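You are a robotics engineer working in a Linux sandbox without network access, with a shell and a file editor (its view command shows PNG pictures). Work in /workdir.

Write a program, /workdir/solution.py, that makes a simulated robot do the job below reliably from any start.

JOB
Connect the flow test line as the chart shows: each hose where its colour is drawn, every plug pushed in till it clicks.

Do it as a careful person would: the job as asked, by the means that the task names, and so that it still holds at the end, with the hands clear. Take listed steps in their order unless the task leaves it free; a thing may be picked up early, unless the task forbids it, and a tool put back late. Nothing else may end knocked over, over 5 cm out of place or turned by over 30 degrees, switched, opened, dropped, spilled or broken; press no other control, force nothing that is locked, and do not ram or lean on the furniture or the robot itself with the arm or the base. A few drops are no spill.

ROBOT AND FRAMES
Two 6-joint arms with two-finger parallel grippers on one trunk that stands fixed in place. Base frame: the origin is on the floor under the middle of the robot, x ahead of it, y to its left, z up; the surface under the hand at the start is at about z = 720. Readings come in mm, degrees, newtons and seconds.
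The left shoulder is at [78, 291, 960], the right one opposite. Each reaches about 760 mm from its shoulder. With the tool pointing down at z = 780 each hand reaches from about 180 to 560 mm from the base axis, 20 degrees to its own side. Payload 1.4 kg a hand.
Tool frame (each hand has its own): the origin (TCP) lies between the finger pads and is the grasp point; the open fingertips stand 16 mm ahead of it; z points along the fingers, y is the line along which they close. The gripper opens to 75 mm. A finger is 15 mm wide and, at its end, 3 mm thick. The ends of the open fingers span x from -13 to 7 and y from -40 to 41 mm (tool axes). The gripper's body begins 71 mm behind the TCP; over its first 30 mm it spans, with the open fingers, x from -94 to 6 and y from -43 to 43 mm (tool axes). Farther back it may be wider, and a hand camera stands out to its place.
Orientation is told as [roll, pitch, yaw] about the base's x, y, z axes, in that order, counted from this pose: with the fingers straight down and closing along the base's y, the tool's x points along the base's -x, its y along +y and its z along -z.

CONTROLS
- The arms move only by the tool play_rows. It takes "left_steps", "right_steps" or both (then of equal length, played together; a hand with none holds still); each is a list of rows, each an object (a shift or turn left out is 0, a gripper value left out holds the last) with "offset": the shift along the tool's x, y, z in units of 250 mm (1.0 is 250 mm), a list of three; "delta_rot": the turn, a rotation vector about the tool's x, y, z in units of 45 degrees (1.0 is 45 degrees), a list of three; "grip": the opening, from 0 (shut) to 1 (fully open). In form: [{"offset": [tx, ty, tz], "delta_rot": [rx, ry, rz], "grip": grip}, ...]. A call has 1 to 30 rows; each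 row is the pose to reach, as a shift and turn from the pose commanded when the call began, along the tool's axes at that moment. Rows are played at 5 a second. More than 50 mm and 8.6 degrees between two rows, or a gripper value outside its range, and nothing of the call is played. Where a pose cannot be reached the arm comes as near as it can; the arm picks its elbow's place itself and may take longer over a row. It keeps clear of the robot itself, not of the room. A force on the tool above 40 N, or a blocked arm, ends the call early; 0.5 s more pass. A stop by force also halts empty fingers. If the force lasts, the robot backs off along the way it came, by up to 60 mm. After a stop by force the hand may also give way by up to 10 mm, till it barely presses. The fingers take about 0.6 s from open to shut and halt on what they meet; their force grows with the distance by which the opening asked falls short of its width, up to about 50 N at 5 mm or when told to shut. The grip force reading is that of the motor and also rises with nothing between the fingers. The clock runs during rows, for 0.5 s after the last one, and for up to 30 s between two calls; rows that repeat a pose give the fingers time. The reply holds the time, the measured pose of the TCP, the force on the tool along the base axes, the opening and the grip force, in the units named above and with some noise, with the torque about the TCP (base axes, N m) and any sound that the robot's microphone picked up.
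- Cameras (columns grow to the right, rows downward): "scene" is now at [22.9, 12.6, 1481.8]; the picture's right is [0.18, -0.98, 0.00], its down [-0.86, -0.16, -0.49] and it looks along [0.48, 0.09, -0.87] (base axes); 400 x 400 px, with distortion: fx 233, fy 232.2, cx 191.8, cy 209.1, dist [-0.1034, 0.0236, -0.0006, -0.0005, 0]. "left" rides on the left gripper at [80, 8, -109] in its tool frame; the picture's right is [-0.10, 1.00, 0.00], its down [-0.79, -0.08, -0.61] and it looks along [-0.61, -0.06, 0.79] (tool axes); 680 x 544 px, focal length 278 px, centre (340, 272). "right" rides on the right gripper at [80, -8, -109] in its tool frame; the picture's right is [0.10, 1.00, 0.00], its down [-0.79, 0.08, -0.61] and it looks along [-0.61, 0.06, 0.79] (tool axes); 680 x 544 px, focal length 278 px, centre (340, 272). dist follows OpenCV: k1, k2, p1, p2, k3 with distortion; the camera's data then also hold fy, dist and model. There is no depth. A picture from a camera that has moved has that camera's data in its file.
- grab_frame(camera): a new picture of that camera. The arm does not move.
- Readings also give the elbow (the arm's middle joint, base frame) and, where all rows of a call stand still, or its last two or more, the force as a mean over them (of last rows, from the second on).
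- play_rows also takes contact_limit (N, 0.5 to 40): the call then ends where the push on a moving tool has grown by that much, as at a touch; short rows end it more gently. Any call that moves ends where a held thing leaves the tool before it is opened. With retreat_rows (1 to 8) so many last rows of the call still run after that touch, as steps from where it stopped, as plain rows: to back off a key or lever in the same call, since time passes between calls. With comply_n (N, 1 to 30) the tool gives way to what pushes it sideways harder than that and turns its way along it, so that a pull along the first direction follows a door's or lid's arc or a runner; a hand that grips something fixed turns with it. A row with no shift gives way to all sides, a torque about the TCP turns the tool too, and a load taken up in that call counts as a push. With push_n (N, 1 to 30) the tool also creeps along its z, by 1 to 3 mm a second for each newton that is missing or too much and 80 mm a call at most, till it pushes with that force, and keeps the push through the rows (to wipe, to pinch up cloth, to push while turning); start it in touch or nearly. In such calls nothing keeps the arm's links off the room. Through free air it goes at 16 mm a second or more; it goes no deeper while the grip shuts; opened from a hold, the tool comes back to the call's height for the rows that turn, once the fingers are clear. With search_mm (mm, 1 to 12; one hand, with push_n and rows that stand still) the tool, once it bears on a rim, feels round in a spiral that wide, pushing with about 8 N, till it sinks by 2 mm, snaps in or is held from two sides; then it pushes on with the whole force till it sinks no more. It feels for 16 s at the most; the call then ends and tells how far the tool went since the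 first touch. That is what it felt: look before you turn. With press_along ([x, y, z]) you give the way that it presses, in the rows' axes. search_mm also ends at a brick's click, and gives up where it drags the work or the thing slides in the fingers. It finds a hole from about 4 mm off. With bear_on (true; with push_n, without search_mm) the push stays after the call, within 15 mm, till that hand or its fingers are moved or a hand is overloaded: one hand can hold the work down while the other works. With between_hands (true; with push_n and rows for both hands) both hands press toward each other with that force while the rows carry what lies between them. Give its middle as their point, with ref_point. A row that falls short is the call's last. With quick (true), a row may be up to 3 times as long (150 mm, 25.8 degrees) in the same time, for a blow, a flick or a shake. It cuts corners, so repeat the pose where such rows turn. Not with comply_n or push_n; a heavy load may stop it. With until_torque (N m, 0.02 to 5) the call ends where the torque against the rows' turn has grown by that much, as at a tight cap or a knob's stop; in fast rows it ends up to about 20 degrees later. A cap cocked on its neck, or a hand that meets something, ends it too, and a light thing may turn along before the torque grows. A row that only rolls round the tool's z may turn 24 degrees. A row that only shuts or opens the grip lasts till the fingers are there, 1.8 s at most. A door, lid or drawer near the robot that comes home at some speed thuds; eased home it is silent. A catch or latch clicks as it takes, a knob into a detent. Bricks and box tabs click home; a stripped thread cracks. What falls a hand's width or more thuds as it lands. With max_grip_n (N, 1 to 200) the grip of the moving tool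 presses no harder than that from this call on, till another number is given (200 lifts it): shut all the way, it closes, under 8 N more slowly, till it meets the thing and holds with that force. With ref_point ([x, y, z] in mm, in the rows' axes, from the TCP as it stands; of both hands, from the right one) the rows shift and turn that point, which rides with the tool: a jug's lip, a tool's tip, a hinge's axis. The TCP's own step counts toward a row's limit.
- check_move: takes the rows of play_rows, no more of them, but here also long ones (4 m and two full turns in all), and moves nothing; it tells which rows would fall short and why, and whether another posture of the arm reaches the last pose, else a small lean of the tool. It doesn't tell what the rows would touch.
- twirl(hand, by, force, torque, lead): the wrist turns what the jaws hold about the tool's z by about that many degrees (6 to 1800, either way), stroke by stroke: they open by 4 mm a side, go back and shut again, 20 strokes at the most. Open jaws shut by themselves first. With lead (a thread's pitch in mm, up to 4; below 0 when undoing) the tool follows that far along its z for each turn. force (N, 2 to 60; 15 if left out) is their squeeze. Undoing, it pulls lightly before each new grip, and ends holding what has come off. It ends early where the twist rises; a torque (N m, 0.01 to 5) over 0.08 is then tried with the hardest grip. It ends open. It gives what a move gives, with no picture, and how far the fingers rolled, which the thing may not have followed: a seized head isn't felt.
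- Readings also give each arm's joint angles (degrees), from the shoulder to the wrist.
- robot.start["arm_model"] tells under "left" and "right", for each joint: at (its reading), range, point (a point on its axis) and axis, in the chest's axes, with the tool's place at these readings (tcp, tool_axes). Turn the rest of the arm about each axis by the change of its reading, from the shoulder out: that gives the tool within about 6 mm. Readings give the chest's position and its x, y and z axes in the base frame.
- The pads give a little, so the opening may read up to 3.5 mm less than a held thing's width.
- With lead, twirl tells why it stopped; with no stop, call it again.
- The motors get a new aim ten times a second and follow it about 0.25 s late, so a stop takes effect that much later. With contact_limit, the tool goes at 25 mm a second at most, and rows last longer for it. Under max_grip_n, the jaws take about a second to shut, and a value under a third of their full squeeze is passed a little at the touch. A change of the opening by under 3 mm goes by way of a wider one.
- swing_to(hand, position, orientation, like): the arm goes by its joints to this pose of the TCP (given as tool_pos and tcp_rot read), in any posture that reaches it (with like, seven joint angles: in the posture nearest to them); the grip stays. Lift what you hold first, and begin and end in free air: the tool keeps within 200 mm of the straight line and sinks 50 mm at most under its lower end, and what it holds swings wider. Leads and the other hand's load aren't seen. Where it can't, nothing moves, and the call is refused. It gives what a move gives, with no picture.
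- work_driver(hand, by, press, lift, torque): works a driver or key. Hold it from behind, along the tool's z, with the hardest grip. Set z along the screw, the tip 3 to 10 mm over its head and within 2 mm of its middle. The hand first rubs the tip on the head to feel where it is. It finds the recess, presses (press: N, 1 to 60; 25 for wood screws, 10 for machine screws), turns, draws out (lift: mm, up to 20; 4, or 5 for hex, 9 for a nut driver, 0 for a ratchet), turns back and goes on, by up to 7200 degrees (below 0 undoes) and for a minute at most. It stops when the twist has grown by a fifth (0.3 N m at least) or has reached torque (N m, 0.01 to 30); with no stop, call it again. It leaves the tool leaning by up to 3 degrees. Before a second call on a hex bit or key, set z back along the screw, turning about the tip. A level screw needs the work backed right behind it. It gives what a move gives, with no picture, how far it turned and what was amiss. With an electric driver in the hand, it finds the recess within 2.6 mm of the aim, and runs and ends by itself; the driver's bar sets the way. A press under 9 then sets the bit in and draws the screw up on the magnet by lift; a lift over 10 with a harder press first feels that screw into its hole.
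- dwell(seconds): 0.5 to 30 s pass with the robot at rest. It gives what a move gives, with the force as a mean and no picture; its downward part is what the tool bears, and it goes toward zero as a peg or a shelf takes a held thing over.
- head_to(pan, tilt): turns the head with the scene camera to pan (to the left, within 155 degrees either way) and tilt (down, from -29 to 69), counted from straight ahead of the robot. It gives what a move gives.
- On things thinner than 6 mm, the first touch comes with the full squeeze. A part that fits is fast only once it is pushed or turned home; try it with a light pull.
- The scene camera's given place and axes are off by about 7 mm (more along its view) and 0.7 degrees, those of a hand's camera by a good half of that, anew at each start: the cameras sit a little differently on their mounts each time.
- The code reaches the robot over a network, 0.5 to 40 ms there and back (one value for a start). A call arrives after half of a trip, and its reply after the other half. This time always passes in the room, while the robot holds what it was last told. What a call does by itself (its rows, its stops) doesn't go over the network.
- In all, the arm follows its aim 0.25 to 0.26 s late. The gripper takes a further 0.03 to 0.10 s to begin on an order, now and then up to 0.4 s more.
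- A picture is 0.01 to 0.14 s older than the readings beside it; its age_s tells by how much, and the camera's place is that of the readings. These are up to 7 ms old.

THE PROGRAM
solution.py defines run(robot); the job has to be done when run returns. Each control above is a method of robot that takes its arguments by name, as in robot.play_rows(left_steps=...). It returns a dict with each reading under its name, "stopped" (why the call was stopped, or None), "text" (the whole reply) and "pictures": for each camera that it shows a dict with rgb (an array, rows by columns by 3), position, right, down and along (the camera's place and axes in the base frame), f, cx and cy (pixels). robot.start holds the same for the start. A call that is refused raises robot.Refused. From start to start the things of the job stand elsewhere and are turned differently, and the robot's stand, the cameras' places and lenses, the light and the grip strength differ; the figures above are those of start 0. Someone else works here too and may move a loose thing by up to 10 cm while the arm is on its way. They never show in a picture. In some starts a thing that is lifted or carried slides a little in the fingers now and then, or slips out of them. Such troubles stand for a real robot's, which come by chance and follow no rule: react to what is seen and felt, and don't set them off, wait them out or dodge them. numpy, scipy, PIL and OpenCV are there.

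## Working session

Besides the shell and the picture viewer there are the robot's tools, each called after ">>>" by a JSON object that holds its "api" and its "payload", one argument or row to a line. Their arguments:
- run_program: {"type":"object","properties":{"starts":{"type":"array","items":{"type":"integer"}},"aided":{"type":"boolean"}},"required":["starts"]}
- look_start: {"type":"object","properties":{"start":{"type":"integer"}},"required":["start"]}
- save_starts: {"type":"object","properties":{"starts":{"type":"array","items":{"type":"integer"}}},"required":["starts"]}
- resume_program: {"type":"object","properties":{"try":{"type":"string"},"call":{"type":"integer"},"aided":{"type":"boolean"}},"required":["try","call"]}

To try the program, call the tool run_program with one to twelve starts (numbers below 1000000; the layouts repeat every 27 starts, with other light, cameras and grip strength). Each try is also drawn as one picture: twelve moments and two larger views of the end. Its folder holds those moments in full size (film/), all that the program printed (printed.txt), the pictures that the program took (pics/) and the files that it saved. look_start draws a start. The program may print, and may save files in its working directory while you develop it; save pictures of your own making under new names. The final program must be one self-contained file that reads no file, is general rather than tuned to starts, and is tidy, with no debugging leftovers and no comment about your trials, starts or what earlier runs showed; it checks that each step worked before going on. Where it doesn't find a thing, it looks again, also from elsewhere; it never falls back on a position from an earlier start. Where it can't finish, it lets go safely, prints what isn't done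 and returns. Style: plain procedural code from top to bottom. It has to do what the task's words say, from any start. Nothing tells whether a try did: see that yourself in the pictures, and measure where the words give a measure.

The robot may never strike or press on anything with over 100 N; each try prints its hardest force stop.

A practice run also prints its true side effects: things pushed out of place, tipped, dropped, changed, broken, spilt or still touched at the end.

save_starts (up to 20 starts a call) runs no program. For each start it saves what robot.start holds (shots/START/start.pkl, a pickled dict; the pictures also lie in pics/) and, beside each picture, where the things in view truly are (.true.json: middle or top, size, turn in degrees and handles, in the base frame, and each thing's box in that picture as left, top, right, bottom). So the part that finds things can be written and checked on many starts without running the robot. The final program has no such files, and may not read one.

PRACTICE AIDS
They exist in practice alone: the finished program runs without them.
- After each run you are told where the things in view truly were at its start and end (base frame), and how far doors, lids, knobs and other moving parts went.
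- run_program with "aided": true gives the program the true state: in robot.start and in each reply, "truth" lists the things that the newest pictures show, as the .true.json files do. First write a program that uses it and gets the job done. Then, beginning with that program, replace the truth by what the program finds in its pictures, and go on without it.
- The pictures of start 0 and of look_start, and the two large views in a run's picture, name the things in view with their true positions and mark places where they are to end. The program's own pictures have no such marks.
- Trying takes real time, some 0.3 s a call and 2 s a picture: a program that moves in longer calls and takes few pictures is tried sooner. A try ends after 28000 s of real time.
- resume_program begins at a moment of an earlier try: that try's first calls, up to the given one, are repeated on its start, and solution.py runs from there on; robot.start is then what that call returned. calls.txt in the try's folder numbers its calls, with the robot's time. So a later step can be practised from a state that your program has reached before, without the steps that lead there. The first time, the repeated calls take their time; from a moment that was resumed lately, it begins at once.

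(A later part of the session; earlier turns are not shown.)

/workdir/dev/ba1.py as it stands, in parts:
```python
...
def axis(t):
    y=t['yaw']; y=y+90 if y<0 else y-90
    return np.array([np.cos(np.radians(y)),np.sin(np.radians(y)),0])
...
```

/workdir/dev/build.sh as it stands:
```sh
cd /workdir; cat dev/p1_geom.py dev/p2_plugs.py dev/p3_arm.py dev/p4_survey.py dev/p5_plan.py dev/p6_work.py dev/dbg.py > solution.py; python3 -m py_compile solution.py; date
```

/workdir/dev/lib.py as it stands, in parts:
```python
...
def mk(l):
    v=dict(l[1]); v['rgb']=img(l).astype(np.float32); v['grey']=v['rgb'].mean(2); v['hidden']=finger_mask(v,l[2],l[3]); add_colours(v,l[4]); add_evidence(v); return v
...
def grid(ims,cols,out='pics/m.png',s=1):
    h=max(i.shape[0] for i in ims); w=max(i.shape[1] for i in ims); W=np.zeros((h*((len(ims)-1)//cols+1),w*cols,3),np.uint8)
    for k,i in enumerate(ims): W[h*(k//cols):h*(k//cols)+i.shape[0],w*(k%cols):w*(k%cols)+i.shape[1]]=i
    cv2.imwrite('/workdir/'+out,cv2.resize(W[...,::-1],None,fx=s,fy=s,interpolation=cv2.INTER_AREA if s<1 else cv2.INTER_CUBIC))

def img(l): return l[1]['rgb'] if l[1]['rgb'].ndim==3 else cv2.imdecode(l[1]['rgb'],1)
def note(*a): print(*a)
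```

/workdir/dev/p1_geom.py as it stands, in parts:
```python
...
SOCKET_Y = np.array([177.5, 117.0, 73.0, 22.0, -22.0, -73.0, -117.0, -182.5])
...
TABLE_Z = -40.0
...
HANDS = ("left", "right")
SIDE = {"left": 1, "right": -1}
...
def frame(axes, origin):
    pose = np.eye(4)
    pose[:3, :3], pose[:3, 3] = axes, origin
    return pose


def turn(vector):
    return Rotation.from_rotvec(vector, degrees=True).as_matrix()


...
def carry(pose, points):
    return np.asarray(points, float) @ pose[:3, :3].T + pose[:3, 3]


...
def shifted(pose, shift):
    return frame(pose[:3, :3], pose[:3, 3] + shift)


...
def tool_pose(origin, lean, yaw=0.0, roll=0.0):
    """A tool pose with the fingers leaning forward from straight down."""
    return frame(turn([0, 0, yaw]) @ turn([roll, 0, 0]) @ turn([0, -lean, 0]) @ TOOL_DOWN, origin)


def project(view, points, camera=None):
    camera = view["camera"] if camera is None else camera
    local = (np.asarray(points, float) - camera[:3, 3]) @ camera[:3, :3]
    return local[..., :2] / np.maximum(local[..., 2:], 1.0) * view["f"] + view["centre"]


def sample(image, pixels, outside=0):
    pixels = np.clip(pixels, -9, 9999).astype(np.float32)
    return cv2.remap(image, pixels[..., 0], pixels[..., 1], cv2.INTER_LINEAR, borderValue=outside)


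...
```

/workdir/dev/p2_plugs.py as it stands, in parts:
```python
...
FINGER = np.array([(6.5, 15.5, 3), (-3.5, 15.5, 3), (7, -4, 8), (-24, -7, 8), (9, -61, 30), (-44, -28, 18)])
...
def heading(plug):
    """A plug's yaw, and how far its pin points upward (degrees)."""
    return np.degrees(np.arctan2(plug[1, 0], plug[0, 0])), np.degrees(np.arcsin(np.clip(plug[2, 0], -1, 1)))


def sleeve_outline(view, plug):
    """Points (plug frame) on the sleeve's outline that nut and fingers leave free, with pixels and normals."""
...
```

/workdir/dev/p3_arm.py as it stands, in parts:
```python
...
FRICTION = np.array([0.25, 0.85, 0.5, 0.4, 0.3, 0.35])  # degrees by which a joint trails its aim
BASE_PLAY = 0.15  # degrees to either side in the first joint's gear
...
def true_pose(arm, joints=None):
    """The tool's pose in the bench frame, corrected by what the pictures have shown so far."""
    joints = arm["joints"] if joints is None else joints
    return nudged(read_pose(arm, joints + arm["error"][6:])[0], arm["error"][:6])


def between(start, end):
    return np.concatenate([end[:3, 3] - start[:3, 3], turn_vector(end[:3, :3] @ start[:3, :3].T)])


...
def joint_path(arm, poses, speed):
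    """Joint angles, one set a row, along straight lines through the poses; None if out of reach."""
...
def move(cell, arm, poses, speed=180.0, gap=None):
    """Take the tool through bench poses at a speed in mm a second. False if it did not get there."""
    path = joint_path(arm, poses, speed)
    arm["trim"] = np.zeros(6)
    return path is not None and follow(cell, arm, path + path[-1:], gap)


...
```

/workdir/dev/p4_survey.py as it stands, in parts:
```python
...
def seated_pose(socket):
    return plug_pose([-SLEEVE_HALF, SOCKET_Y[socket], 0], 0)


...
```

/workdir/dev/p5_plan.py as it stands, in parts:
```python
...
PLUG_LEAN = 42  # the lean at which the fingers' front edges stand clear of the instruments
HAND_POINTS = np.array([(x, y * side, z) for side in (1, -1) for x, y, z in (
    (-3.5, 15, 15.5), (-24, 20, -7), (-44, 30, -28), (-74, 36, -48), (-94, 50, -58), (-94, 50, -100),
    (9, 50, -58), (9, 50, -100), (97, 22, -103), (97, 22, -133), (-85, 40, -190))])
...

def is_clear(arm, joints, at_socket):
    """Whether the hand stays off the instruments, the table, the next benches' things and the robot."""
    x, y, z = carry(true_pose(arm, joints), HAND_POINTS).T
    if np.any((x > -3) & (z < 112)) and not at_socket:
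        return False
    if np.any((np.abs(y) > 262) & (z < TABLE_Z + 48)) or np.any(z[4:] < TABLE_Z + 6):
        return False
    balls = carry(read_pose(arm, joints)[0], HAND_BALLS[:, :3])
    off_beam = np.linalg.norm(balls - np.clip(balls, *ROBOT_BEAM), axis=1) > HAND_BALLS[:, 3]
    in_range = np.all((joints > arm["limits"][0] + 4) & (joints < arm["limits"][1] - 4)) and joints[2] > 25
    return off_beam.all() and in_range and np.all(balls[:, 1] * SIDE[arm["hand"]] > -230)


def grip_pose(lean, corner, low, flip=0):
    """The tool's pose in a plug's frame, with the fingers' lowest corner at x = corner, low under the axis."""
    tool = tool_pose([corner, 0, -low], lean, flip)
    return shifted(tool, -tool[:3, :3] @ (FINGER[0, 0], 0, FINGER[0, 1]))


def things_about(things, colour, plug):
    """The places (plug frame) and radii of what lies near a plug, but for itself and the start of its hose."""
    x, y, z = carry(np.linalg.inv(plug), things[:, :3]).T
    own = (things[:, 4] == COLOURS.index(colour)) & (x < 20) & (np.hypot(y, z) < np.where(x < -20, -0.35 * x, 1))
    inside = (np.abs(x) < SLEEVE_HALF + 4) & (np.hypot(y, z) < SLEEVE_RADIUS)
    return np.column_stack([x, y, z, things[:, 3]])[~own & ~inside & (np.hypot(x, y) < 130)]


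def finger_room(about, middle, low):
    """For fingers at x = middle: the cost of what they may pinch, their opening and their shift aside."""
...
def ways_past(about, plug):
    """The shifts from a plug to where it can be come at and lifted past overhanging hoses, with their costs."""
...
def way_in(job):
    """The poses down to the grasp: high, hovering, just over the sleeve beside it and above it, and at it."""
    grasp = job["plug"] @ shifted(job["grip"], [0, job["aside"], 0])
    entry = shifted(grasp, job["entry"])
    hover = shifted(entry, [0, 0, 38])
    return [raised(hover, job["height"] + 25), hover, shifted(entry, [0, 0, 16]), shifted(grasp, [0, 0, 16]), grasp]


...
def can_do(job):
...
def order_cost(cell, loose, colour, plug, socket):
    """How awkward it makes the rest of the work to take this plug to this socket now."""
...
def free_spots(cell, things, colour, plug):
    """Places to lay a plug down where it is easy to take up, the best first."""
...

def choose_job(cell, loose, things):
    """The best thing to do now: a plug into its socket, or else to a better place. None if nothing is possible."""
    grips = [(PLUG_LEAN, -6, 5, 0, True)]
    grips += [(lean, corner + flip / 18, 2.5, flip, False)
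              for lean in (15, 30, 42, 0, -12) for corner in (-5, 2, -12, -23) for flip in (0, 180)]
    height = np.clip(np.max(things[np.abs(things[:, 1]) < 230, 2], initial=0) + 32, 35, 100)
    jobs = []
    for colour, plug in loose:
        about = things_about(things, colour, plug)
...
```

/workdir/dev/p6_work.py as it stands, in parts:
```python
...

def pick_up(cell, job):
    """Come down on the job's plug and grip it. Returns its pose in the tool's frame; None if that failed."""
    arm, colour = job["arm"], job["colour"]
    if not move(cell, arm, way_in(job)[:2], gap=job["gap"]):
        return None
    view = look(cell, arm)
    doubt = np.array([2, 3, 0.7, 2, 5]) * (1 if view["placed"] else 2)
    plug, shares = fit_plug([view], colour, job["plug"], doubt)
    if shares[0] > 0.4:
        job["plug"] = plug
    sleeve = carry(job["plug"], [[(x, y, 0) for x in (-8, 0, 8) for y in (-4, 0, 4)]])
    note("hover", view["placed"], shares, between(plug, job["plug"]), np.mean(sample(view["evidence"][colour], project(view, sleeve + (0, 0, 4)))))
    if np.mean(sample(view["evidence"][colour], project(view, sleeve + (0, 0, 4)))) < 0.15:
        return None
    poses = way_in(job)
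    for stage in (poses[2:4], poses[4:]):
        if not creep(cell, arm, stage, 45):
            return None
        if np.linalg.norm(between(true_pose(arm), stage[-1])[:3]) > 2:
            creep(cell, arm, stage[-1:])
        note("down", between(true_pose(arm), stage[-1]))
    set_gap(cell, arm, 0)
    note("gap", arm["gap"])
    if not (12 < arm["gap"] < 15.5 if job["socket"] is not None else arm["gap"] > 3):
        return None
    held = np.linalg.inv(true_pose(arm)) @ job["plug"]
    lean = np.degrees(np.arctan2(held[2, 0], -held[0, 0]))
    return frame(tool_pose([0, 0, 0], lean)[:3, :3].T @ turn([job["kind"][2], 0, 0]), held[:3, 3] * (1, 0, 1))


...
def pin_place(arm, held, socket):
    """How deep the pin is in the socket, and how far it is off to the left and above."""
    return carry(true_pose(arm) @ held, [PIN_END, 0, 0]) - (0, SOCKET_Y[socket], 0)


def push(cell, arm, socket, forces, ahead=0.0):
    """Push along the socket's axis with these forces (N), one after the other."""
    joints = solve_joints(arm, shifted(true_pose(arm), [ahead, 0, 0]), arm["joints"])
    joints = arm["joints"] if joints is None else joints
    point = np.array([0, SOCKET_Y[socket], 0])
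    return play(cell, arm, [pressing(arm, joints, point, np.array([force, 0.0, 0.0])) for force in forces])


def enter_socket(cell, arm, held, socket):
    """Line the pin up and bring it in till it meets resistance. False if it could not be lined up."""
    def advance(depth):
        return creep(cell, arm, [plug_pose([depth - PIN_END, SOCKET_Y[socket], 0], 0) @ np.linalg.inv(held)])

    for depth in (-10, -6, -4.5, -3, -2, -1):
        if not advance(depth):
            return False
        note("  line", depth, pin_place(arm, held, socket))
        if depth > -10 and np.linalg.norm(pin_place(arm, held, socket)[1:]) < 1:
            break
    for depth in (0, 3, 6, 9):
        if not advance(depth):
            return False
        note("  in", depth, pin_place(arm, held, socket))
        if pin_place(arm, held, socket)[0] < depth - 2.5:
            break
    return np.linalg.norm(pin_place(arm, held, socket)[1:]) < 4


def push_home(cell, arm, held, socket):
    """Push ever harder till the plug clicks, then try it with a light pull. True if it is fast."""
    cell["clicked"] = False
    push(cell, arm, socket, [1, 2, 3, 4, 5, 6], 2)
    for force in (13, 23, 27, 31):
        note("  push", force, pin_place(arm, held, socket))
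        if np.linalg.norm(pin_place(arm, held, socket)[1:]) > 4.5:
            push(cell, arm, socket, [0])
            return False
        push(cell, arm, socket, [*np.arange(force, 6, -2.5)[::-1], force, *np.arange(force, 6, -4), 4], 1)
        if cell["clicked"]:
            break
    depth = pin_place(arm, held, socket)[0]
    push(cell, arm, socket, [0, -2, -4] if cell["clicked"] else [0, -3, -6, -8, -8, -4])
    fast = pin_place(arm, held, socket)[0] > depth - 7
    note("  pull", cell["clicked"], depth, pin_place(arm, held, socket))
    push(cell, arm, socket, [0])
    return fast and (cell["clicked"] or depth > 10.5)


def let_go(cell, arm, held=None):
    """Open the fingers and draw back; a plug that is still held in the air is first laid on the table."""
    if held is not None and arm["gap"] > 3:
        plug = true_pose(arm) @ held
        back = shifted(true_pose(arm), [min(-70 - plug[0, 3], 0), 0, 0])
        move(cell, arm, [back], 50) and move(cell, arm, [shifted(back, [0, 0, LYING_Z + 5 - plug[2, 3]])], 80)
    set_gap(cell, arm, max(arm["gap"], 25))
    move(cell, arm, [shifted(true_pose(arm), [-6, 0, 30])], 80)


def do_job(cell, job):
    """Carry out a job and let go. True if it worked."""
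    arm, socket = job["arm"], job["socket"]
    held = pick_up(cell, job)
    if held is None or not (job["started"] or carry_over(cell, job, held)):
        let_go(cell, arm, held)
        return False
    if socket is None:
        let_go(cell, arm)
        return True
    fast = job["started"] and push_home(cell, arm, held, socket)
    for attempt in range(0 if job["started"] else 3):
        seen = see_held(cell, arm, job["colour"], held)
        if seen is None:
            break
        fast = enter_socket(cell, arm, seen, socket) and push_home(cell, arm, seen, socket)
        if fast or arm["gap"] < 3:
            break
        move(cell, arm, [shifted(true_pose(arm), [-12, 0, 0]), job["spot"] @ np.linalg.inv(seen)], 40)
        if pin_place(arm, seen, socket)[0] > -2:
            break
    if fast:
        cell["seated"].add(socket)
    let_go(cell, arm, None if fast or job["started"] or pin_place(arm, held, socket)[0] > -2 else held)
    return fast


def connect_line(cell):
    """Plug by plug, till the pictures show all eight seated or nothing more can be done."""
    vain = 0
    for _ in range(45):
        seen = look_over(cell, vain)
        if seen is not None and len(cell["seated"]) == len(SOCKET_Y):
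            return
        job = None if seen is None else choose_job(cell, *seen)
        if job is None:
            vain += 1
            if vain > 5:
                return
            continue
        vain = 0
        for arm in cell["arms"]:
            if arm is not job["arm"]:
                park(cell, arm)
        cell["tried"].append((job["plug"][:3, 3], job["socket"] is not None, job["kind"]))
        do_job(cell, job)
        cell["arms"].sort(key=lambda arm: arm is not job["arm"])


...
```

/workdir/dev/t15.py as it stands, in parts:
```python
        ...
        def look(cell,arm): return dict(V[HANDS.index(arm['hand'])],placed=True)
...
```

```bash
cd /workdir; cat > dev/t16.py <<'E'
exec(open('/workdir/dev/lib.py').read())
def held_im(L,h,S=4):
    i,c,held,r=h; v=mk(L[i]); v['camera']=L[i][2]
    p=project(v,held[:3,3]).astype(int); x0,y0=p[0]-45,p[1]-55
    im=cv2.resize(img(L[i])[y0:y0+110,x0:x0+90],None,fx=S,fy=S,interpolation=cv2.INTER_CUBIC).copy()
    for T,col in ((held,(255,0,255)),(r,(0,255,255))):
        if T is None: continue
        for q in sleeve_outline(v,T)[1]: cv2.circle(im,tuple(((q-(x0,y0)+.5)*S).astype(int)),1,col,-1)
        cv2.circle(im,tuple(((project(v,carry(T,[23,0,0]))-(x0,y0)+.5)*S).astype(int)),3,col,1)
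    return im
if __name__=='__main__':
    L,M,S,H=pickle.load(open('runs/%s/log.pkl'%sys.argv[1],'rb'))
    sel=[int(a) for a in sys.argv[2:]]
    grid([held_im(L,h) for h in H if not sel or h[0] in sel],4)
E
python3 dev/t16.py 011_start4 8 16 24 28 32 33 40 41
```

```text
(no output)
```

View /workdir/pics/m.png

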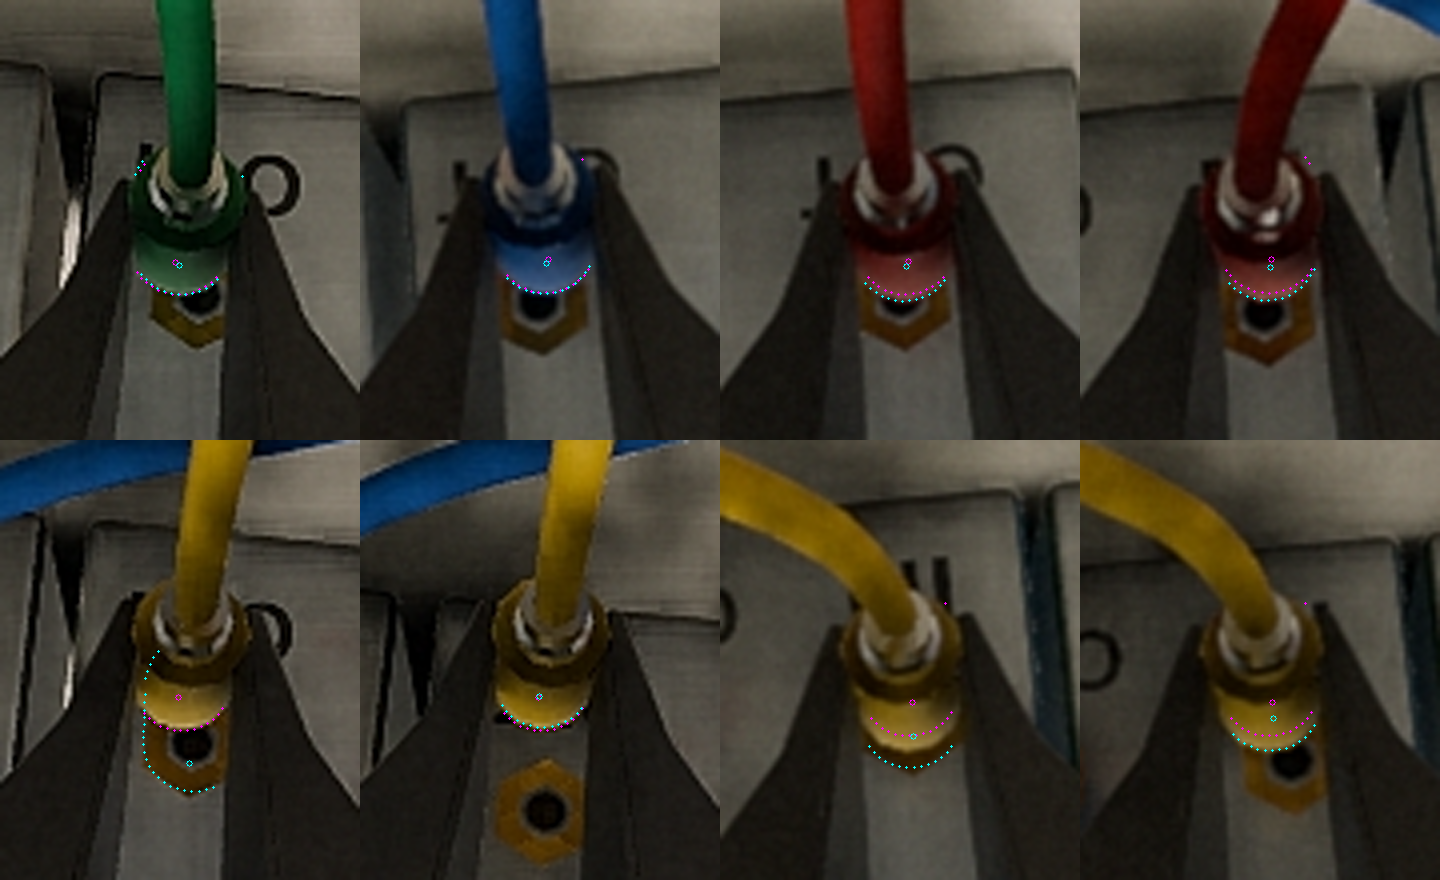

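```bash
cd /workdir; cat > dev/t17.py <<'E'
exec(open('/workdir/dev/lib.py').read())
np.set_printoptions(precision=2)
M=sum([pickle.load(open(f+'/log.pkl','rb'))[1] for a in sys.argv[1:] for f in glob.glob('runs/%s*'%a)],[])
for hand in HANDS:
  for j in range(6):
    out=[]
    for s in (1,-1):
        r=[]
        for fn,caller,h,q0,path,w0,w,trim,q,mot in M:
            if h!=hand or caller not in('advance','carry_over','pick_up'): continue
            aim=path[-1]+w*(FRICTION+np.eye(6)[0]*BASE_PLAY)+trim
            if w[j]==s and (q[j]-q0[j])*s>0.15: r.append(aim[j]-mot[j])
        out.append('%+d n%3d %s'%(s,len(r),np.percentile(r,(10,50,90)) if r else ''))
    print(hand,j,*out)
k=0
for fn,caller,h,q0,path,w0,w,trim,q,mot in M:
    if caller=='advance' and h=='left':
        k+=1
        if k<18: print('want',path[-1]-q0,'got',q-q0,'way',w.astype(int),'trim',trim)
E
python3 dev/t17.py 011
```

```text
left 0 +1 n  9 [0.17 0.26 0.57] -1 n 24 [-0.39 -0.15  0.11]
left 1 +1 n 41 [0.02 0.47 0.87] -1 n  5 [-1.25 -1.12 -0.99]
left 2 +1 n 15 [0.23 0.37 0.71] -1 n 41 [-0.81 -0.48 -0.15]
left 3 +1 n 26 [-0.55  0.05  0.93] -1 n 25 [-0.9  -0.41 -0.02]
left 4 +1 n 11 [0.17 0.38 0.72] -1 n 25 [-0.63 -0.31 -0.06]
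left 5 +1 n 12 [0.19 0.3  0.81] -1 n 33 [-0.59 -0.17  0.16]
right 0 +1 n  6 [0.   0.2  0.34] -1 n 17 [-0.41 -0.26 -0.07]
right 1 +1 n 26 [0.52 0.7  0.94] -1 n  1 [-1.19 -1.19 -1.19]
right 2 +1 n 11 [0.09 0.27 0.57] -1 n 25 [-1.   -0.73 -0.53]
right 3 +1 n 17 [-0.14  0.35  0.62] -1 n 16 [-0.87 -0.39 -0.17]
right 4 +1 n  8 [0.47 0.54 0.64] -1 n 15 [-0.51 -0.37 -0.08]
right 5 +1 n  7 [0.07 0.32 0.57] -1 n 19 [-0.55 -0.32 -0.16]
want [-1.03  0.41 -3.5   4.4  -1.64  0.17] got [-0.99  0.93 -3.38  4.09 -1.63  0.24] way [-1  1 -1  1 -1  1] trim [0. 0. 0. 0. 0. 0.]
want [-0.41 -0.06 -0.98  0.58 -0.21 -0.39] got [-0.53  0.17 -0.99  0.72 -0.3  -0.25] way [-1  1 -1  1 -1 -1] trim [-0.02 -0.26 -0.06  0.15 -0.01 -0.03]
want [-0.01 -0.05 -0.32 -0.03  0.   -0.26] got [-0.   -0.05 -0.24  0.28 -0.01 -0.45] way [-1  1 -1  1 -1 -1] trim [ 0.04 -0.38 -0.06  0.08  0.04 -0.11]
want [-0.15  0.17 -0.4  -0.2  -0.06  0.07] got [-0.06  0.09 -0.65 -0.27 -0.01  0.04] way [-1  1 -1 -1 -1 -1] trim [ 0.03 -0.38 -0.1  -0.07  0.04 -0.01]
want [-0.18  0.2   0.03  0.14 -0.11 -0.04] got [-0.11  0.06  0.02 -0.02  0.03 -0.04] way [-1  1 -1  1 -1 -1] trim [-0.01 -0.34  0.02 -0.04  0.02  0.01]
want [-0.15  0.26 -0.21  0.23 -0.18 -0.08] got [-0.17  0.33 -0.24  0.69 -0.25 -0.01] way [-1  1 -1  1 -1 -1] trim [-0.04 -0.26  0.03  0.04 -0.05  0.01]
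want [-0.07  0.05 -0.18 -0.39  0.01 -0.14] got [-0.23 -0.06 -0.14 -0.57 -0.36 -0.43] way [-1  1 -1 -1 -1 -1] trim [-0.03 -0.3   0.04 -0.2  -0.02 -0.03]
want [-0.1   0.47 -0.7   0.4   0.23  0.06] got [ 0.    0.08 -0.44  0.79  0.12  0.04] way [-1  1 -1  1  1 -1] trim [ 0.05 -0.24  0.02 -0.11  0.17  0.11]
want [-0.35  0.74 -0.92 -0.15 -0.04 -0.21] got [-0.03  0.32 -0.76  0.81  0.07 -0.16] way [-1  1 -1 -1  1 -1] trim [-0.   -0.05 -0.11 -0.3   0.22  0.13]
want [-0.84  0.34 -2.66  1.75 -2.1  -0.34] got [-0.82  0.47 -2.55  2.29 -1.67 -0.76] way [-1  1 -1  1 -1 -1] trim [0. 0. 0. 0. 0. 0.]
want [-0.41  0.3  -0.93 -0.35 -0.61  0.03] got [-0.56  0.3  -0.67 -0.3  -0.69  0.01] way [-1  1 -1 -1 -1 -1] trim [-0.01 -0.07 -0.05 -0.27 -0.21  0.21]
want [ 0.01  0.16 -0.56  0.02  0.   -0.12] got [-0.07  0.45 -1.16  0.08  0.01 -0.02] way [-1  1 -1 -1 -1 -1] trim [ 0.06 -0.07 -0.18 -0.3  -0.18  0.22]
want [-0.07 -0.12  0.28  0.02 -0.07 -0.24] got [-0.05 -0.12  0.09  0.12 -0.01 -0.34] way [-1 -1  1 -1 -1 -1] trim [ 0.1  -0.22  0.12 -0.33 -0.18  0.17]
want [-0.11  0.11 -0.01 -0.05 -0.11  0.01] got [-0.04  0.09  0.51 -0.18  0.    0.  ] way [-1  1  1 -1 -1 -1] trim [ 0.09 -0.21  0.22 -0.38 -0.21  0.23]
want [-0.16  0.13 -0.73  0.19 -0.16 -0.09] got [-0.09  0.3  -1.03  0.88 -0.12  0.04] way [-1  1 -1  1 -1 -1] trim [ 0.06 -0.2  -0.04 -0.32 -0.27  0.23]
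want [-0.16 -0.05  0.08 -0.64 -0.09 -0.22] got [-0.05 -0.02 -0.08 -0.27  0.28 -0.21] way [-1  1 -1 -1 -1 -1] trim [ 0.03 -0.28  0.11 -0.66 -0.29  0.17]
want [-0.4   0.31 -0.47 -0.2  -0.51 -0.29] got [-0.14  0.   -0.01 -0.12 -0.36 -0.58] way [-1  1 -1 -1 -1 -1] trim [-0.03 -0.3   0.19 -0.85 -0.48  0.16]
```

```bash
cd /workdir/dev; python3 - <<'E'
import re
p=open('p5_plan.py').read()
p=p.replace('''def is_clear(arm, joints, at_socket):
    """Whether the hand stays off the instruments, the table, the next benches' things and the robot."""
    x, y, z = carry(true_pose(arm, joints), HAND_POINTS).T
    if np.any((x > -3) & (z < 112)) and not at_socket:
        return False
    if np.any((np.abs(y) > 262) & (z < TABLE_Z + 48)) or np.any(z[4:] < TABLE_Z + 6):
        return False
    balls''','''def has_room(tool, at_socket):
    """Whether a hand in this pose stays off the instruments, the table and the next benches' things."""
    x, y, z = carry(tool, HAND_POINTS).T
    if np.any((x > -3) & (z < 112)) and not at_socket:
        return False
    return not (np.any((np.abs(y) > 262) & (z < TABLE_Z + 48)) or np.any(z[4:] < TABLE_Z + 6))


def is_clear(arm, joints, at_socket):
    """Whether the hand has room at these joints, keeps off the robot and the other hand, and can move on."""
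    if not has_room(true_pose(arm, joints), at_socket):
        return False
    balls''')
p=p.replace('''def grip_pose(lean, corner, low, flip=0):
    """The tool's pose in a plug's frame, with the fingers' lowest corner at x = corner, low under the axis."""
    tool = tool_pose([corner, 0, -low], lean, flip)
    return shifted(tool, -tool[:3, :3] @ (FINGER[0, 0], 0, FINGER[0, 1]))
''','''def grip_pose(lean, middle, yaw, low):
    """The tool's pose in a plug's frame, with the fingers' ends about x = middle and low under the axis."""
    tool = tool_pose((middle, 0, -low) - turn([0, 0, yaw])[:, 0] * 5, lean, yaw)
    return shifted(tool, -tool[:3, :3] @ (FINGER[0, 0], 0, FINGER[0, 1]))
''')
i=p.index('def choose_job')
p=p[:i]+'''def jobs_for(cell, loose, things, colour, plug):
    """The ways to take one plug into a socket, or to a better place, each with its cost."""
    grips = [(PLUG_LEAN, -1, 0, 5)]
    grips += [(lean, middle, yaw, 2.5) for lean in (15, 30, 42, 49, 0, -15) for middle in (0, 7, -7, -18, -30)
              for yaw in (0, 180, 30, -30, 150, -150)]
    about = things_about(things, colour, plug)
    ways = ways_past(about, plug)
    sockets = [socket for socket, drawn in enumerate(cell["chart"]) if drawn == colour and socket not in cell["seated"]]
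    tried = [kind for place, kind in cell["tried"] if np.linalg.norm(place - plug[:3, 3]) < 20]
    jobs = []
    for kind in grips:
        lean, middle, yaw, low = kind
        direct, grip = kind == grips[0], grip_pose(*kind)
        cost, gap, aside = finger_room(about, middle, low)
        cost += 1.2 * sum(1 + (other == kind) for other in tried if (other == grips[0]) == direct)
        cost += abs(heading(plug)[0]) / 120
        cost += 0 if direct else 6 + abs(lean - 15) / 40 + abs(middle) / 15 + (yaw % 180 > 0)
        for socket in sockets if direct else [None]:
            started = direct and np.linalg.norm(plug[:3, 3] - seated_pose(socket)[:3, 3]) < 10
            goal = SOCKET_Y[socket] if direct else plug[1, 3]
            order = order_cost(cell, loose, colour, plug, socket) - 4 * started if direct else 0
            for arm in cell["arms"] if has_room(plug @ grip, started) else ():
                across = -SIDE[arm["hand"]] * ((plug[1, 3] + 2 * goal) / 3 - arm["error"][1]) / 600
                jobs += [{"cost": cost + order + across + way_cost, "arm": arm, "colour": colour, "plug": plug,
                          "kind": kind, "grip": grip, "gap": gap + 6 * (yaw % 180 > 0), "aside": aside,
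                          "entry": entry, "socket": socket, "started": started} for way_cost, entry in ways]
    return jobs


def choose_job(cell, loose, things):
    """The best thing to do now: a plug into its socket, or else to a better place. None if nothing is possible."""
    heights = np.sort(things[np.abs(things[:, 1]) < 230, 2])
    height = np.clip(np.max(heights[:-10], initial=0) + 32, 35, 100)
    jobs = [job for colour, plug in loose for job in jobs_for(cell, loose, things, colour, plug)]
    spots = {}
    for job in sorted(jobs, key=lambda job: job["cost"]):
        job["height"] = height
        path = joint_path(job["arm"], way_in(job), 250)
        if path is None or not all(is_clear(job["arm"], joints, job["started"]) for joints in path):
            continue
        if job["socket"] is not None:
            choices = [shifted(seated_pose(job["socket"]), [-26, 0, 25])]
        else:
            if id(job["plug"]) not in spots:
                spots[id(job["plug"])] = free_spots(cell, things, job["colour"], job["plug"])
            choices = spots[id(job["plug"])]
        for spot in choices:
            if can_do({**job, "spot": spot}):
                return {**job, "spot": spot}
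    return None
'''
open('p5_plan.py','w').write(p)

p=open('p6_work.py').read()
p=p.replace('''    sleeve = carry(job["plug"], [[(x, y, 0) for x in (-8, 0, 8) for y in (-4, 0, 4)]])
    note("hover", view["placed"], shares, between(plug, job["plug"]), np.mean(sample(view["evidence"][colour], project(view, sleeve + (0, 0, 4)))))
    if np.mean(sample(view["evidence"][colour], project(view, sleeve + (0, 0, 4)))) < 0.15:
''','''    sleeve = carry(job["plug"], [[(x, y, 2) for x in (-8, 0, 8) for y in (-4, 0, 4)]])
    note("hover", shares, np.mean(sample(view["evidence"][colour], project(view, sleeve))))
    if np.mean(sample(view["evidence"][colour], project(view, sleeve))) < 0 and shares[0] < 0.6:
''')
p=p.replace('''    if shares[0] > 0.4:
        job''','''    note("hover change", between(job["plug"], plug))
    if shares[0] > 0.4:
        job''')
p=p.replace('''    lean = np.degrees(np.arctan2(held[2, 0], -held[0, 0]))
    return frame(tool_pose([0, 0, 0], lean)[:3, :3].T @ turn([job["kind"][2], 0, 0]), held[:3, 3] * (1, 0, 1))''','''    return frame(job["grip"][:3, :3].T, held[:3, 3] * (1, 0, 1))''')
i=p.index('    for depth in (-10, -6'); j=p.index('    for depth in (0, 3')
p=p[:i]+'''    if not (advance(-14) and advance(-9)):
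        return False
    look(cell, arm)
    for depth in (-6, -4.5, -3, -2, -1):
        if not advance(depth):
            return False
        note("  line", depth, pin_place(arm, held, socket))
        if np.linalg.norm(pin_place(arm, held, socket)[1:]) < 1:
            break
'''+p[j:]
i=p.index('def push_home'); j=p.index('def let_go')
p=p[:i]+'''def push_home(cell, arm, held, socket, forces):
    """Push ever harder till the plug clicks, then try it with a light pull. True if it is fast."""
    cell["clicked"] = False
    push(cell, arm, socket, [1, 2, 3, 4, 5, 6], 2)
    for force in forces:
        note("  push", force, pin_place(arm, held, socket))
        if cell["clicked"] or np.linalg.norm(pin_place(arm, held, socket)[1:]) > 4.5:
            break
        push(cell, arm, socket, [*np.arange(force, 6, -2.5)[::-1], force, *np.arange(force, 6, -4), 4, 3], 1)
    depth = pin_place(arm, held, socket)[0]
    if cell["clicked"]:
        push(cell, arm, socket, [0, -2, -4])
    fast = cell["clicked"] and pin_place(arm, held, socket)[0] > depth - 6
    note("  pull", cell["clicked"], depth, pin_place(arm, held, socket))
    push(cell, arm, socket, [0])
    return fast


'''+p[j:]
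p=p.replace('job["started"] and push_home(cell, arm, held, socket)','job["started"] and push_home(cell, arm, held, socket, PUSHES)')
p=p.replace('push_home(cell, arm, seen, socket)','push_home(cell, arm, seen, socket, PUSHES[:2 + attempt])')
p=p.replace('def pick_up','PUSHES = (13, 24, 28, 31)  # N\n\n\ndef pick_up')
p=p.replace('job["socket"] is not None, job["kind"]))','job["kind"]))')
p=p.replace('''        move(cell, arm, [shifted(true_pose(arm), [-12, 0, 0]), job["spot"] @ np.linalg.inv(seen)], 40)
        if pin_place(arm, seen, socket)[0] > -2:
            break
''','''        move(cell, arm, [shifted(true_pose(arm), [-30, 0, 0])], 40)
        if pin_place(arm, seen, socket)[0] > -2:
            fast = push_home(cell, arm, seen, socket, PUSHES)
            break
        move(cell, arm, [job["spot"] @ np.linalg.inv(seen)], 60)
''')
open('p6_work.py','w').write(p)
E
cd ..; bash dev/build.sh; python3 dev/t15.py 2>&1 | tail -50
```

```text
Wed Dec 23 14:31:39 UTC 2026
010_start1 0 set()
   right green->6 (42, -1, 0, 5) cost 2.0 gap 28 entry 0,0 h 35 [ -65.9 -112.5  -32.3] [10.1 -1.4] 0.2
   right yellow->(-110,-30;0) (15, -7, 0, 2.5) cost 8.5 gap 23 entry 0,0 h 35 [-155.1  -59.2  -32.3] [-2.9 -0.2] 0.3
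   right yellow->(-110,-165;0) (15, -7, 0, 2.5) cost 6.9 gap 23 entry 0,0 h 35 [-159.5 -117.3  -31.4] [-5.7 -4.6] 0.3
   left blue->(-110,120;0) (15, 0, 0, 2.5) cost 5.8 gap 28 entry 0,0 h 35 [-165.6  108.1  -32.5] [ 0.2 -0.1] 0.3
   left blue->(-95,120;0) (15, 0, 0, 2.5) cost 6.4 gap 23 entry 0,0 h 35 [-167.2   50.5  -31.6] [-2.6 -3.8] 0.3
010_start7 0 set()
   left red->3 (42, -1, 0, 5) cost 2.7 gap 28 entry 0,0 h 47 [-59.1  31.1 -32. ] [16.1 -1.5] 0.2
   right green->6 (42, -1, 0, 5) cost 2.2 gap 23 entry 0,0 h 47 [-108.6  -62.3  -32.4] [ 2.5 -1.2] 0.0
010_start23 0 set()
   left blue->2 (42, -1, 0, 5) cost 2.6 gap 28 entry 0,0 h 35 [-71.5 124.5 -31.6] [-0.1 -1.6] 0.2
010_start19 0 set()
   left red->3 (42, -1, 0, 5) cost 2.6 gap 28 entry 0,0 h 35 [-76.5 -27.2 -32.2] [1.8 0.1] 0.2
   left blue->(-65,180;0) (49, 0, 30, 2.5) cost 7.7 gap 34 entry 0,0 h 35 [-18.6 178.5 -32.2] [-29.1  -0.4] 0.3
009_start0 0 set()
   left red->3 (42, -1, 0, 5) cost 2.4 gap 28 entry 0,0 h 35 [-101.9    7.4  -31.3] [1.8 4.9] 0.2
009_start0 1 {3}
   left blue->2 (42, -1, 0, 5) cost 2.0 gap 28 entry 0,0 h 35 [-99.9 143.7 -32.1] [11.9 -1.8] 0.2
   left red->(-110,75;55) (15, 0, 180, 2.5) cost 6.5 gap 28 entry 0,0 h 35 [-111.3  106.4  -31.7] [98.7 -3.4] 1.0
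009_start0 6 {3}
   left blue->2 (42, -1, 0, 5) cost 3.0 gap 28 entry 0,0 h 38 [-99.8 143.6 -32.3] [11.4 -0.7] 0.2
   left red->(-65,90;80) (30, 0, 180, 2.5) cost 8.1 gap 28 entry 4,17 h 38 [-83.1  71.9 -32.8] [165.8   1. ] 1.0
   right yellow->(-65,-150;0) (49, 0, 0, 2.5) cost 7.1 gap 25 entry 0,0 h 38 [ -47.9 -205.   -30.4] [-29.5  -3.5] 0.2
   left yellow->(-65,-45;0) (42, -18, 0, 2.5) cost 8.5 gap 28 entry 2,-17 h 38 [-23.5 -62.9 -31.5] [ 6.9 -0.9] 0.2
   right green->(-65,-135;0) (49, 0, 0, 2.5) cost 6.8 gap 28 entry 0,0 h 38 [ -26.4 -178.9  -30.5] [10.7 -2.6] 0.3
   right green->6 (42, -1, 0, 5) cost 3.0 gap 23 entry 0,0 h 38 [-77.1 -85.6 -31.6] [32.  -3.6] 0.1
009_start0 8 {3}
   right green->6 (42, -1, 0, 5) cost 2.9 gap 23 entry 10,-14 h 40 [-77.6 -85.4 -31.4] [34. -2.] 0.2
   left red->(-110,90;55) (15, 0, 180, 2.5) cost 7.3 gap 28 entry 0,0 h 40 [-100.    65.4  -32.5] [-169.2    1.7] 0.9
   right yellow->(-65,-150;0) (49, 0, 0, 2.5) cost 7.1 gap 26 entry 0,0 h 40 [ -47.5 -205.5  -30.7] [-29.5  -5.4] 0.3
   left yellow->(-65,-30;0) (49, 0, 0, 2.5) cost 8.0 gap 23 entry 0,0 h 40 [-25.8 -54.3 -31.9] [12.8  0.8] 0.3
   right green->(-65,-135;0) (49, 0, 0, 2.5) cost 6.8 gap 28 entry 0,0 h 40 [ -25.7 -179.3  -31.1] [10.7 -2.9] 0.3
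   left blue->(-80,-30;0) (49, 7, 0, 2.5) cost 7.9 gap 23 entry 0,0 h 40 [-34.6 -71.7 -30.4] [-5.3 -6. ] 0.3
-200 None
-100 [ 47.9  66.7  56.2  26.  119.8  39.5]
0 [ 39.7  50.5  89.4   5.4 115.3  31.7]
100 [ 29.   41.1 109.2  -8.5 108.9  22.4]
200 [ 15.5  35.6 120.9 -17.5 100.3  11.6]
300 [  0.   33.8 124.9 -20.7  90.    0. ]
```

>>> {"api": "run_program", "payload": {
  "starts": [0,19,1],
  "aided": true
}}

```text
start 0: the program ran to its end; ended at 599 s after 445 calls; force stops 0; side effects: none; picture: runs/012_start0/film.png
truly, at the start (base frame, mm): red hose middle [320.0, 66.0, 727.0]; red hose plug middle [397.0, 124.0, 727.0], turned 136.0 degrees; red hose plug middle [413.0, 84.0, 729.0], turned 91.0 degrees; yellow hose middle [335.0, -124.0, 724.0]; yellow hose plug middle [419.0, -62.0, 727.0], turned -69.0 degrees; yellow hose plug middle [439.0, -114.0, 727.0], turned -69.0 degrees; blue hose middle [317.0, 229.0, 724.0]; blue hose plug middle [417.0, 268.0, 727.0], turned -80.0 degrees; blue hose plug middle [414.0, 221.0, 727.0], turned -78.0 degrees; green hose middle [324.0, -3.0, 724.0]; green hose plug middle [422.0, 34.0, 727.0], turned -85.0 degrees; green hose plug middle [427.0, -22.0, 727.0], turned -85.0 degrees; valve knob middle [345.0, 365.0, 730.0], turned -90.0 degrees; rotameter head middle [435.0, 390.0, 737.0], turned -90.0 degrees; guard sleeve middle [545.0, 380.0, 785.0], turned -90.0 degrees; poppet middle [525.0, -285.0, 731.0], turned -90.0 degrees
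truly, at the end (base frame, mm): red hose middle [427.0, 172.0, 746.0]; red hose plug middle [501.0, 254.0, 760.0], turned 93.0 degrees; red hose plug middle [501.0, 100.0, 759.0], turned 87.0 degrees; yellow hose middle [399.0, 146.0, 735.0]; yellow hose plug middle [453.0, 43.0, 727.0], turned -135.0 degrees; yellow hose plug middle [500.0, 193.0, 759.0], turned -87.0 degrees; blue hose middle [416.0, 94.0, 750.0]; blue hose plug middle [501.0, 5.0, 759.0], turned -93.0 degrees; blue hose plug middle [455.0, 207.0, 734.0], turned -81.0 degrees; green hose middle [410.0, -75.0, 746.0]; green hose plug middle [501.0, -105.0, 760.0], turned -91.0 degrees; green hose plug middle [502.0, -40.0, 759.0], turned -89.0 degrees; valve knob middle [345.0, 365.0, 730.0], turned -90.0 degrees; rotameter head middle [435.0, 390.0, 737.0], turned -90.0 degrees; seal hood middle [345.0, 520.0, 730.0], turned -90.0 degrees; float rest middle [350.0, 595.0, 732.0], turned -90.0 degrees
Not done: the blue plug is not seated in socket 3 from the left.
Not done: the yellow plug is not seated in socket 5 from the left.
r3 y4 y1 g6 g7 b2 b5 rm rm! r0 y4! y4! y4! y4! y4! ym!

start 19: the program ran to its end; ended at 585 s after 460 calls; force stops 0; side effects: none; picture: runs/012_start19/film.png
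truly, at the start (base frame, mm): red hose middle [336.0, 28.0, 725.0]; red hose plug middle [431.0, 84.0, 727.0], turned -75.0 degrees; red hose plug middle [439.0, 0.0, 727.0], turned -88.0 degrees; yellow hose middle [349.0, -76.0, 724.0]; yellow hose plug middle [449.0, -106.0, 727.0], turned -122.0 degrees; yellow hose plug middle [419.0, -154.0, 727.0], turned -123.0 degrees; blue hose middle [395.0, 233.0, 724.0]; blue hose plug middle [495.0, 205.0, 727.0], turned -121.0 degrees; blue hose plug middle [467.0, 158.0, 727.0], turned -121.0 degrees; green hose middle [293.0, -33.0, 726.0]; green hose plug middle [386.0, 24.0, 727.0], turned -73.0 degrees; green hose plug middle [396.0, -48.0, 728.0], turned -80.0 degrees; valve knob middle [345.0, 315.0, 730.0], turned -90.0 degrees; rotameter head middle [435.0, 340.0, 737.0], turned -90.0 degrees; guard sleeve middle [545.0, 330.0, 785.0], turned -90.0 degrees; poppet middle [525.0, -335.0, 731.0], turned -90.0 degrees
truly, at the end (base frame, mm): red hose middle [408.0, 117.0, 746.0]; red hose plug middle [502.0, 204.0, 760.0], turned -88.0 degrees; red hose plug middle [502.0, 49.0, 760.0], turned -91.0 degrees; yellow hose middle [415.0, 2.0, 756.0]; yellow hose plug middle [502.0, 5.0, 760.0], turned -89.0 degrees; yellow hose plug middle [449.0, -113.0, 741.0], turned -164.0 degrees; blue hose middle [420.0, 40.0, 746.0]; blue hose plug middle [501.0, -44.0, 760.0], turned -96.0 degrees; blue hose plug middle [502.0, 99.0, 760.0], turned -88.0 degrees; green hose middle [420.0, -81.0, 750.0]; green hose plug middle [500.0, -153.0, 760.0], turned -96.0 degrees; green hose plug middle [501.0, -90.0, 759.0], turned -91.0 degrees; seal hood middle [345.0, 470.0, 730.0], turned -90.0 degrees; valve knob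 middle [345.0, 315.0, 730.0], turned -90.0 degrees; rotameter head middle [435.0, 340.0, 737.0], turned -90.0 degrees; rotameter foot middle [460.0, 546.0, 745.0], turned -90.0 degrees
Not done: the yellow plug is not seated in socket 2 from the left.
r3 r0 g6 g7 b2 y4 bm! bm! ym! bm r0 b5 ym! ym! ym y4 ym y1!

start 1: the program ran to its end; ended at 347 s after 278 calls; force stops 0; side effects: none; picture: runs/012_start1/film.png
truly, at the start (base frame, mm): red hose middle [287.0, 70.0, 725.0]; red hose plug middle [372.0, 100.0, 727.0], turned -69.0 degrees; red hose plug middle [391.0, 47.0, 727.0], turned -70.0 degrees; yellow hose middle [206.0, -56.0, 725.0]; yellow hose plug middle [309.0, -32.0, 727.0], turned -92.0 degrees; yellow hose plug middle [305.0, -91.0, 728.0], turned -95.0 degrees; blue hose middle [197.0, 107.0, 725.0]; blue hose plug middle [299.0, 135.0, 727.0], turned -90.0 degrees; blue hose plug middle [297.0, 77.0, 728.0], turned -93.0 degrees; green hose middle [295.0, -77.0, 724.0]; green hose plug middle [388.0, -31.0, 727.0], turned -79.0 degrees; green hose plug middle [399.0, -86.0, 727.0], turned -79.0 degrees; valve knob middle [295.0, 315.0, 730.0], turned -90.0 degrees; rotameter head middle [385.0, 340.0, 737.0], turned -90.0 degrees; guard sleeve middle [495.0, 330.0, 785.0], turned -90.0 degrees; poppet middle [475.0, -335.0, 731.0], turned -90.0 degrees
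truly, at the end (base frame, mm): red hose middle [362.0, 141.0, 741.0]; red hose plug middle [451.0, 204.0, 760.0], turned -87.0 degrees; red hose plug middle [452.0, 49.0, 760.0], turned -91.0 degrees; yellow hose middle [371.0, 76.0, 753.0]; yellow hose plug middle [451.0, 6.0, 760.0], turned -93.0 degrees; yellow hose plug middle [452.0, 143.0, 760.0], turned -88.0 degrees; blue hose middle [374.0, 25.0, 749.0]; blue hose plug middle [452.0, -46.0, 760.0], turned -91.0 degrees; blue hose plug middle [452.0, 99.0, 760.0], turned -88.0 degrees; green hose middle [360.0, -121.0, 744.0]; green hose plug middle [451.0, -154.0, 760.0], turned -93.0 degrees; green hose plug middle [452.0, -90.0, 759.0], turned -89.0 degrees; seal hood middle [295.0, 470.0, 730.0], turned -90.0 degrees; rotameter head middle [385.0, 340.0, 737.0], turned -90.0 degrees; valve knob middle [295.0, 315.0, 730.0], turned -90.0 degrees; float rest middle [300.0, 545.0, 732.0], turned -90.0 degrees
g6 g7 r3 r0 b2 b5 ym y4 y1
```

```bash
cd /workdir; cat > dev/n.sh <<'E'
grep -E "SCENE|JOB|RESULT F|!!|gap [0-9.]*$" /workdir/runs/$1/notes.txt | grep -v -E "heard: snap$|gap 13\.[0-9]*$" | sed -e 's/; the commanded pose is now the measured one//' -e 's/(42, -1, 0, 5) //' | cut -c1-${2:-210}
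E
bash dev/n.sh 012_start0
```

```text
   26 SCENE 0 call 20 seated () r(-117,47,-32;44,-3) r(-102,7,-31;1,5) y(-95,-138,-31;18,-2) y(-75,-191,-31;18,-2) g(-92,-43,-32;4,-1) g(-87,-98,-32;4,-1) b(-97,190,-32;10,-2) b(-100,143,-32;11,-1)
   30 JOB left red->3 cost 2.4 gap 28 entry 0,0 h 38 [-102.     7.4  -31.1]
   64 SCENE 1 call 51 seated (3,) r(-40,75,-26;66,-8) y(-95,-138,-31;18,-2) y(-76,-191,-31;17,-3) g(-88,-99,-31;4,-2) g(-93,-43,-32;4,0) b(-100,143,-32;11,-1) b(-97,190,-32;10,-2)
   68 JOB left yellow->4 cost 2.5 gap 28 entry 0,0 h 44 [ -95.8 -138.6  -31.4]
  104 SCENE 2 call 83 seated (3, 4) r(-46,83,-26;62,-14) y(-79,-158,-31;-38,-3) g(-88,-98,-31;4,-1) g(-93,-43,-31;4,-1) b(-100,143,-32;11,-1) b(-97,190,-32;10,-1)
  108 JOB left yellow->1 cost 1.6 gap 28 entry 0,0 h 35 [ -79.6 -158.3  -31.7]
  147 SCENE 3 call 116 seated (1, 3, 4) r(-38,85,-26;60,-5) g(-92,-43,-32;4,0) g(-88,-99,-32;3,-1) b(-97,190,-31;10,-1) b(-100,143,-31;11,-1)
  150 JOB right green->6 cost 1.5 gap 28 entry 0,0 h 35 [-88.  -99.1 -32. ]
  182 SCENE 4 call 146 seated (1, 3, 4, 6) r(-38,85,-26;57,-10) g(-57,-19,-32;27,-3) b(-100,143,-32;11,0) b(-97,190,-32;10,-3)
  185 JOB right green->7 cost 1.6 gap 28 entry -9,-25 h 35 [-57.5 -19.8 -32. ]
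  221 SCENE 5 call 178 seated (1, 3, 4, 6, 7) r(-38,81,-29;48,-10) b(-97,190,-31;10,-2) b(-100,143,-32;11,0)
  225 JOB left blue->2 cost 2.0 gap 28 entry 0,0 h 35 [-100.5  143.3  -32. ]
  259 SCENE 6 call 209 seated (1, 2, 3, 4, 6, 7) r(-39,81,-28;53,-6) b(-82,197,-31;45,-1)
  262 JOB left blue->5 cost 1.6 gap 28 entry 0,0 h 35 [-82.  197.5 -31.8]
  302 SCENE 7 call 242 seated (1, 2, 3, 4, 5, 6, 7) r(-37,85,-28;52,-3)
  305 JOB left red->(-65,150;0) (49, 0, -30, 2.5) cost 12.6 gap 34 entry 0,0 h 37 [-37.   85.1 -28.9]
  316 !! play_rows heard: pop
  325 SCENE 8 call 258 seated (1, 3, 4, 5, 6, 7) r(-64,139,-26;-130,24)
  329 JOB left red->(-65,165;-80) (49, 0, 150, 2.5) cost 8.6 gap 34 entry 0,0 h 38 [-64.7 139.6 -26.7]
  336 gap 0.0
  338 RESULT False
  343 SCENE 9 call 272 seated (1, 3, 4, 5, 6, 7) r(-70,139,-27;51,-14)
  347 JOB left red->0 cost 0.8 gap 28 entry 0,0 h 38 [-70.5 139.5 -27. ]
  382 SCENE 10 call 302 seated (0, 1, 3, 4, 5, 6, 7) 
  385 SCENE 11 call 306 seated (0, 1, 3, 5, 6, 7) 
  390 SCENE 12 call 310 seated (0, 1, 3, 5, 6, 7) y(-13,-20,0;-6,2)
  393 JOB left yellow->4 cost -4.0 gap 28 entry 0,0 h 35 [-13.4 -20.5   0.4]
  413 !! play_rows stopped in row 14 (left hand): the arm was blocked
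  417 RESULT False
  421 SCENE 13 call 329 seated (0, 1, 3, 5, 6, 7) y(-13,-19,0;-9,1)
  425 JOB left yellow->4 cost 4.5 gap 23 entry 2,17 h 35 [-13.3 -19.7   0.7]
  446 !! play_rows stopped in row 13 (left hand): the arm was blocked
  450 RESULT False
  454 SCENE 14 call 348 seated (0, 1, 3, 5, 6, 7) y(-13,-19,1;-9,0)
  458 JOB left yellow->4 cost 0.8 gap 28 entry 0,0 h 35 [-13.6 -19.7   1.2]
  478 !! play_rows stopped in row 13 (left hand): the arm was blocked
  482 RESULT False
  487 SCENE 15 call 367 seated (0, 1, 3, 5, 6, 7) y(-13,-19,1;-9,0)
  490 JOB left yellow->4 cost 3.2 gap 28 entry 0,0 h 35 [-13.8 -19.6   1.5]
  511 !! play_rows stopped in row 13 (left hand): the arm was blocked
  515 RESULT False
  519 SCENE 16 call 386 seated (0, 1, 3, 5, 6, 7) y(-13,-19,1;-8,0)
  522 JOB left yellow->4 cost 5.6 gap 28 entry 0,0 h 35 [-13.8 -19.8   1.3]
  544 !! play_rows stopped in row 13 (left hand): the arm was blocked
  548 RESULT False
  552 SCENE 17 call 406 seated (0, 1, 3, 5, 6, 7) y(-13,-19,1;-9,0)
  556 JOB left yellow->(-140,-30;0) (49, 0, 0, 2.5) cost 6.8 gap 28 entry 0,0 h 35 [-14.  -19.5   1.5]
  565 !! follow failed <genexpr> [ 0.4 -3.3  0.9  1.1  1.6 -0.1]
  567 !! play_rows heard: pop
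  570 RESULT False
  575 SCENE 18 call 423 seated (0, 1, 3, 5, 6, 7) 
  578 SCENE 19 call 427 seated (0, 1, 3, 5, 6, 7) y(-60,-35,-25;137,38)
  582 SCENE 20 call 431 seated (0, 1, 3, 5, 6, 7) 
  586 SCENE 21 call 435 seated (0, 1, 3, 5, 6, 7) 
  589 SCENE 22 call 439 seated (0, 1, 3, 5, 6, 7) y(-60,-35,-25;137,37)
  593 SCENE 23 call 443 seated (0, 1, 3, 5, 6, 7) 
```

```bash
cd /workdir; cat > dev/ov.py <<'E'
exec(open('/workdir/dev/lib.py').read())
def flat(l,z=-20,s=1.0):
    v=dict(l[1]); y,x=np.meshgrid(np.arange(260,-260,-1/s),np.arange(40,-260,-1/s))
    return sample(img(l),project(v,np.stack([x,y,0*x+z],-1))).copy()
if __name__=='__main__':
    L,M,S,H=pickle.load(open('runs/%s/log.pkl'%sys.argv[1],'rb')); ims=[]
    for a in sys.argv[2:]:
        if a[0]=='p': i=int(a[1:]); im=cv2.resize(img(L[i])[::-1,::-1][140:,:],(520,309),interpolation=cv2.INTER_AREA)[9:].copy()
        else:
            n=pickle.loads(S[int(a.rstrip('lr'))])[0]; pair=sorted(L[n-2:n],key=lambda l:l[1]['camera'][1,3]); im=flat(pair[0 if a[-1]=='r' else 1])
        im=np.clip(im*(170/np.percentile(im,80)),0,255).astype(np.uint8); cv2.putText(im,a,(4,18),0,.6,(255,0,255),2); ims.append(im)
    grid(ims,min(3,len(ims)) if len(ims)!=4 else 2)
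E
python3 dev/ov.py 012_start0 5 6 7 8 9 10 11 15 16
```

```text
(no output)
```

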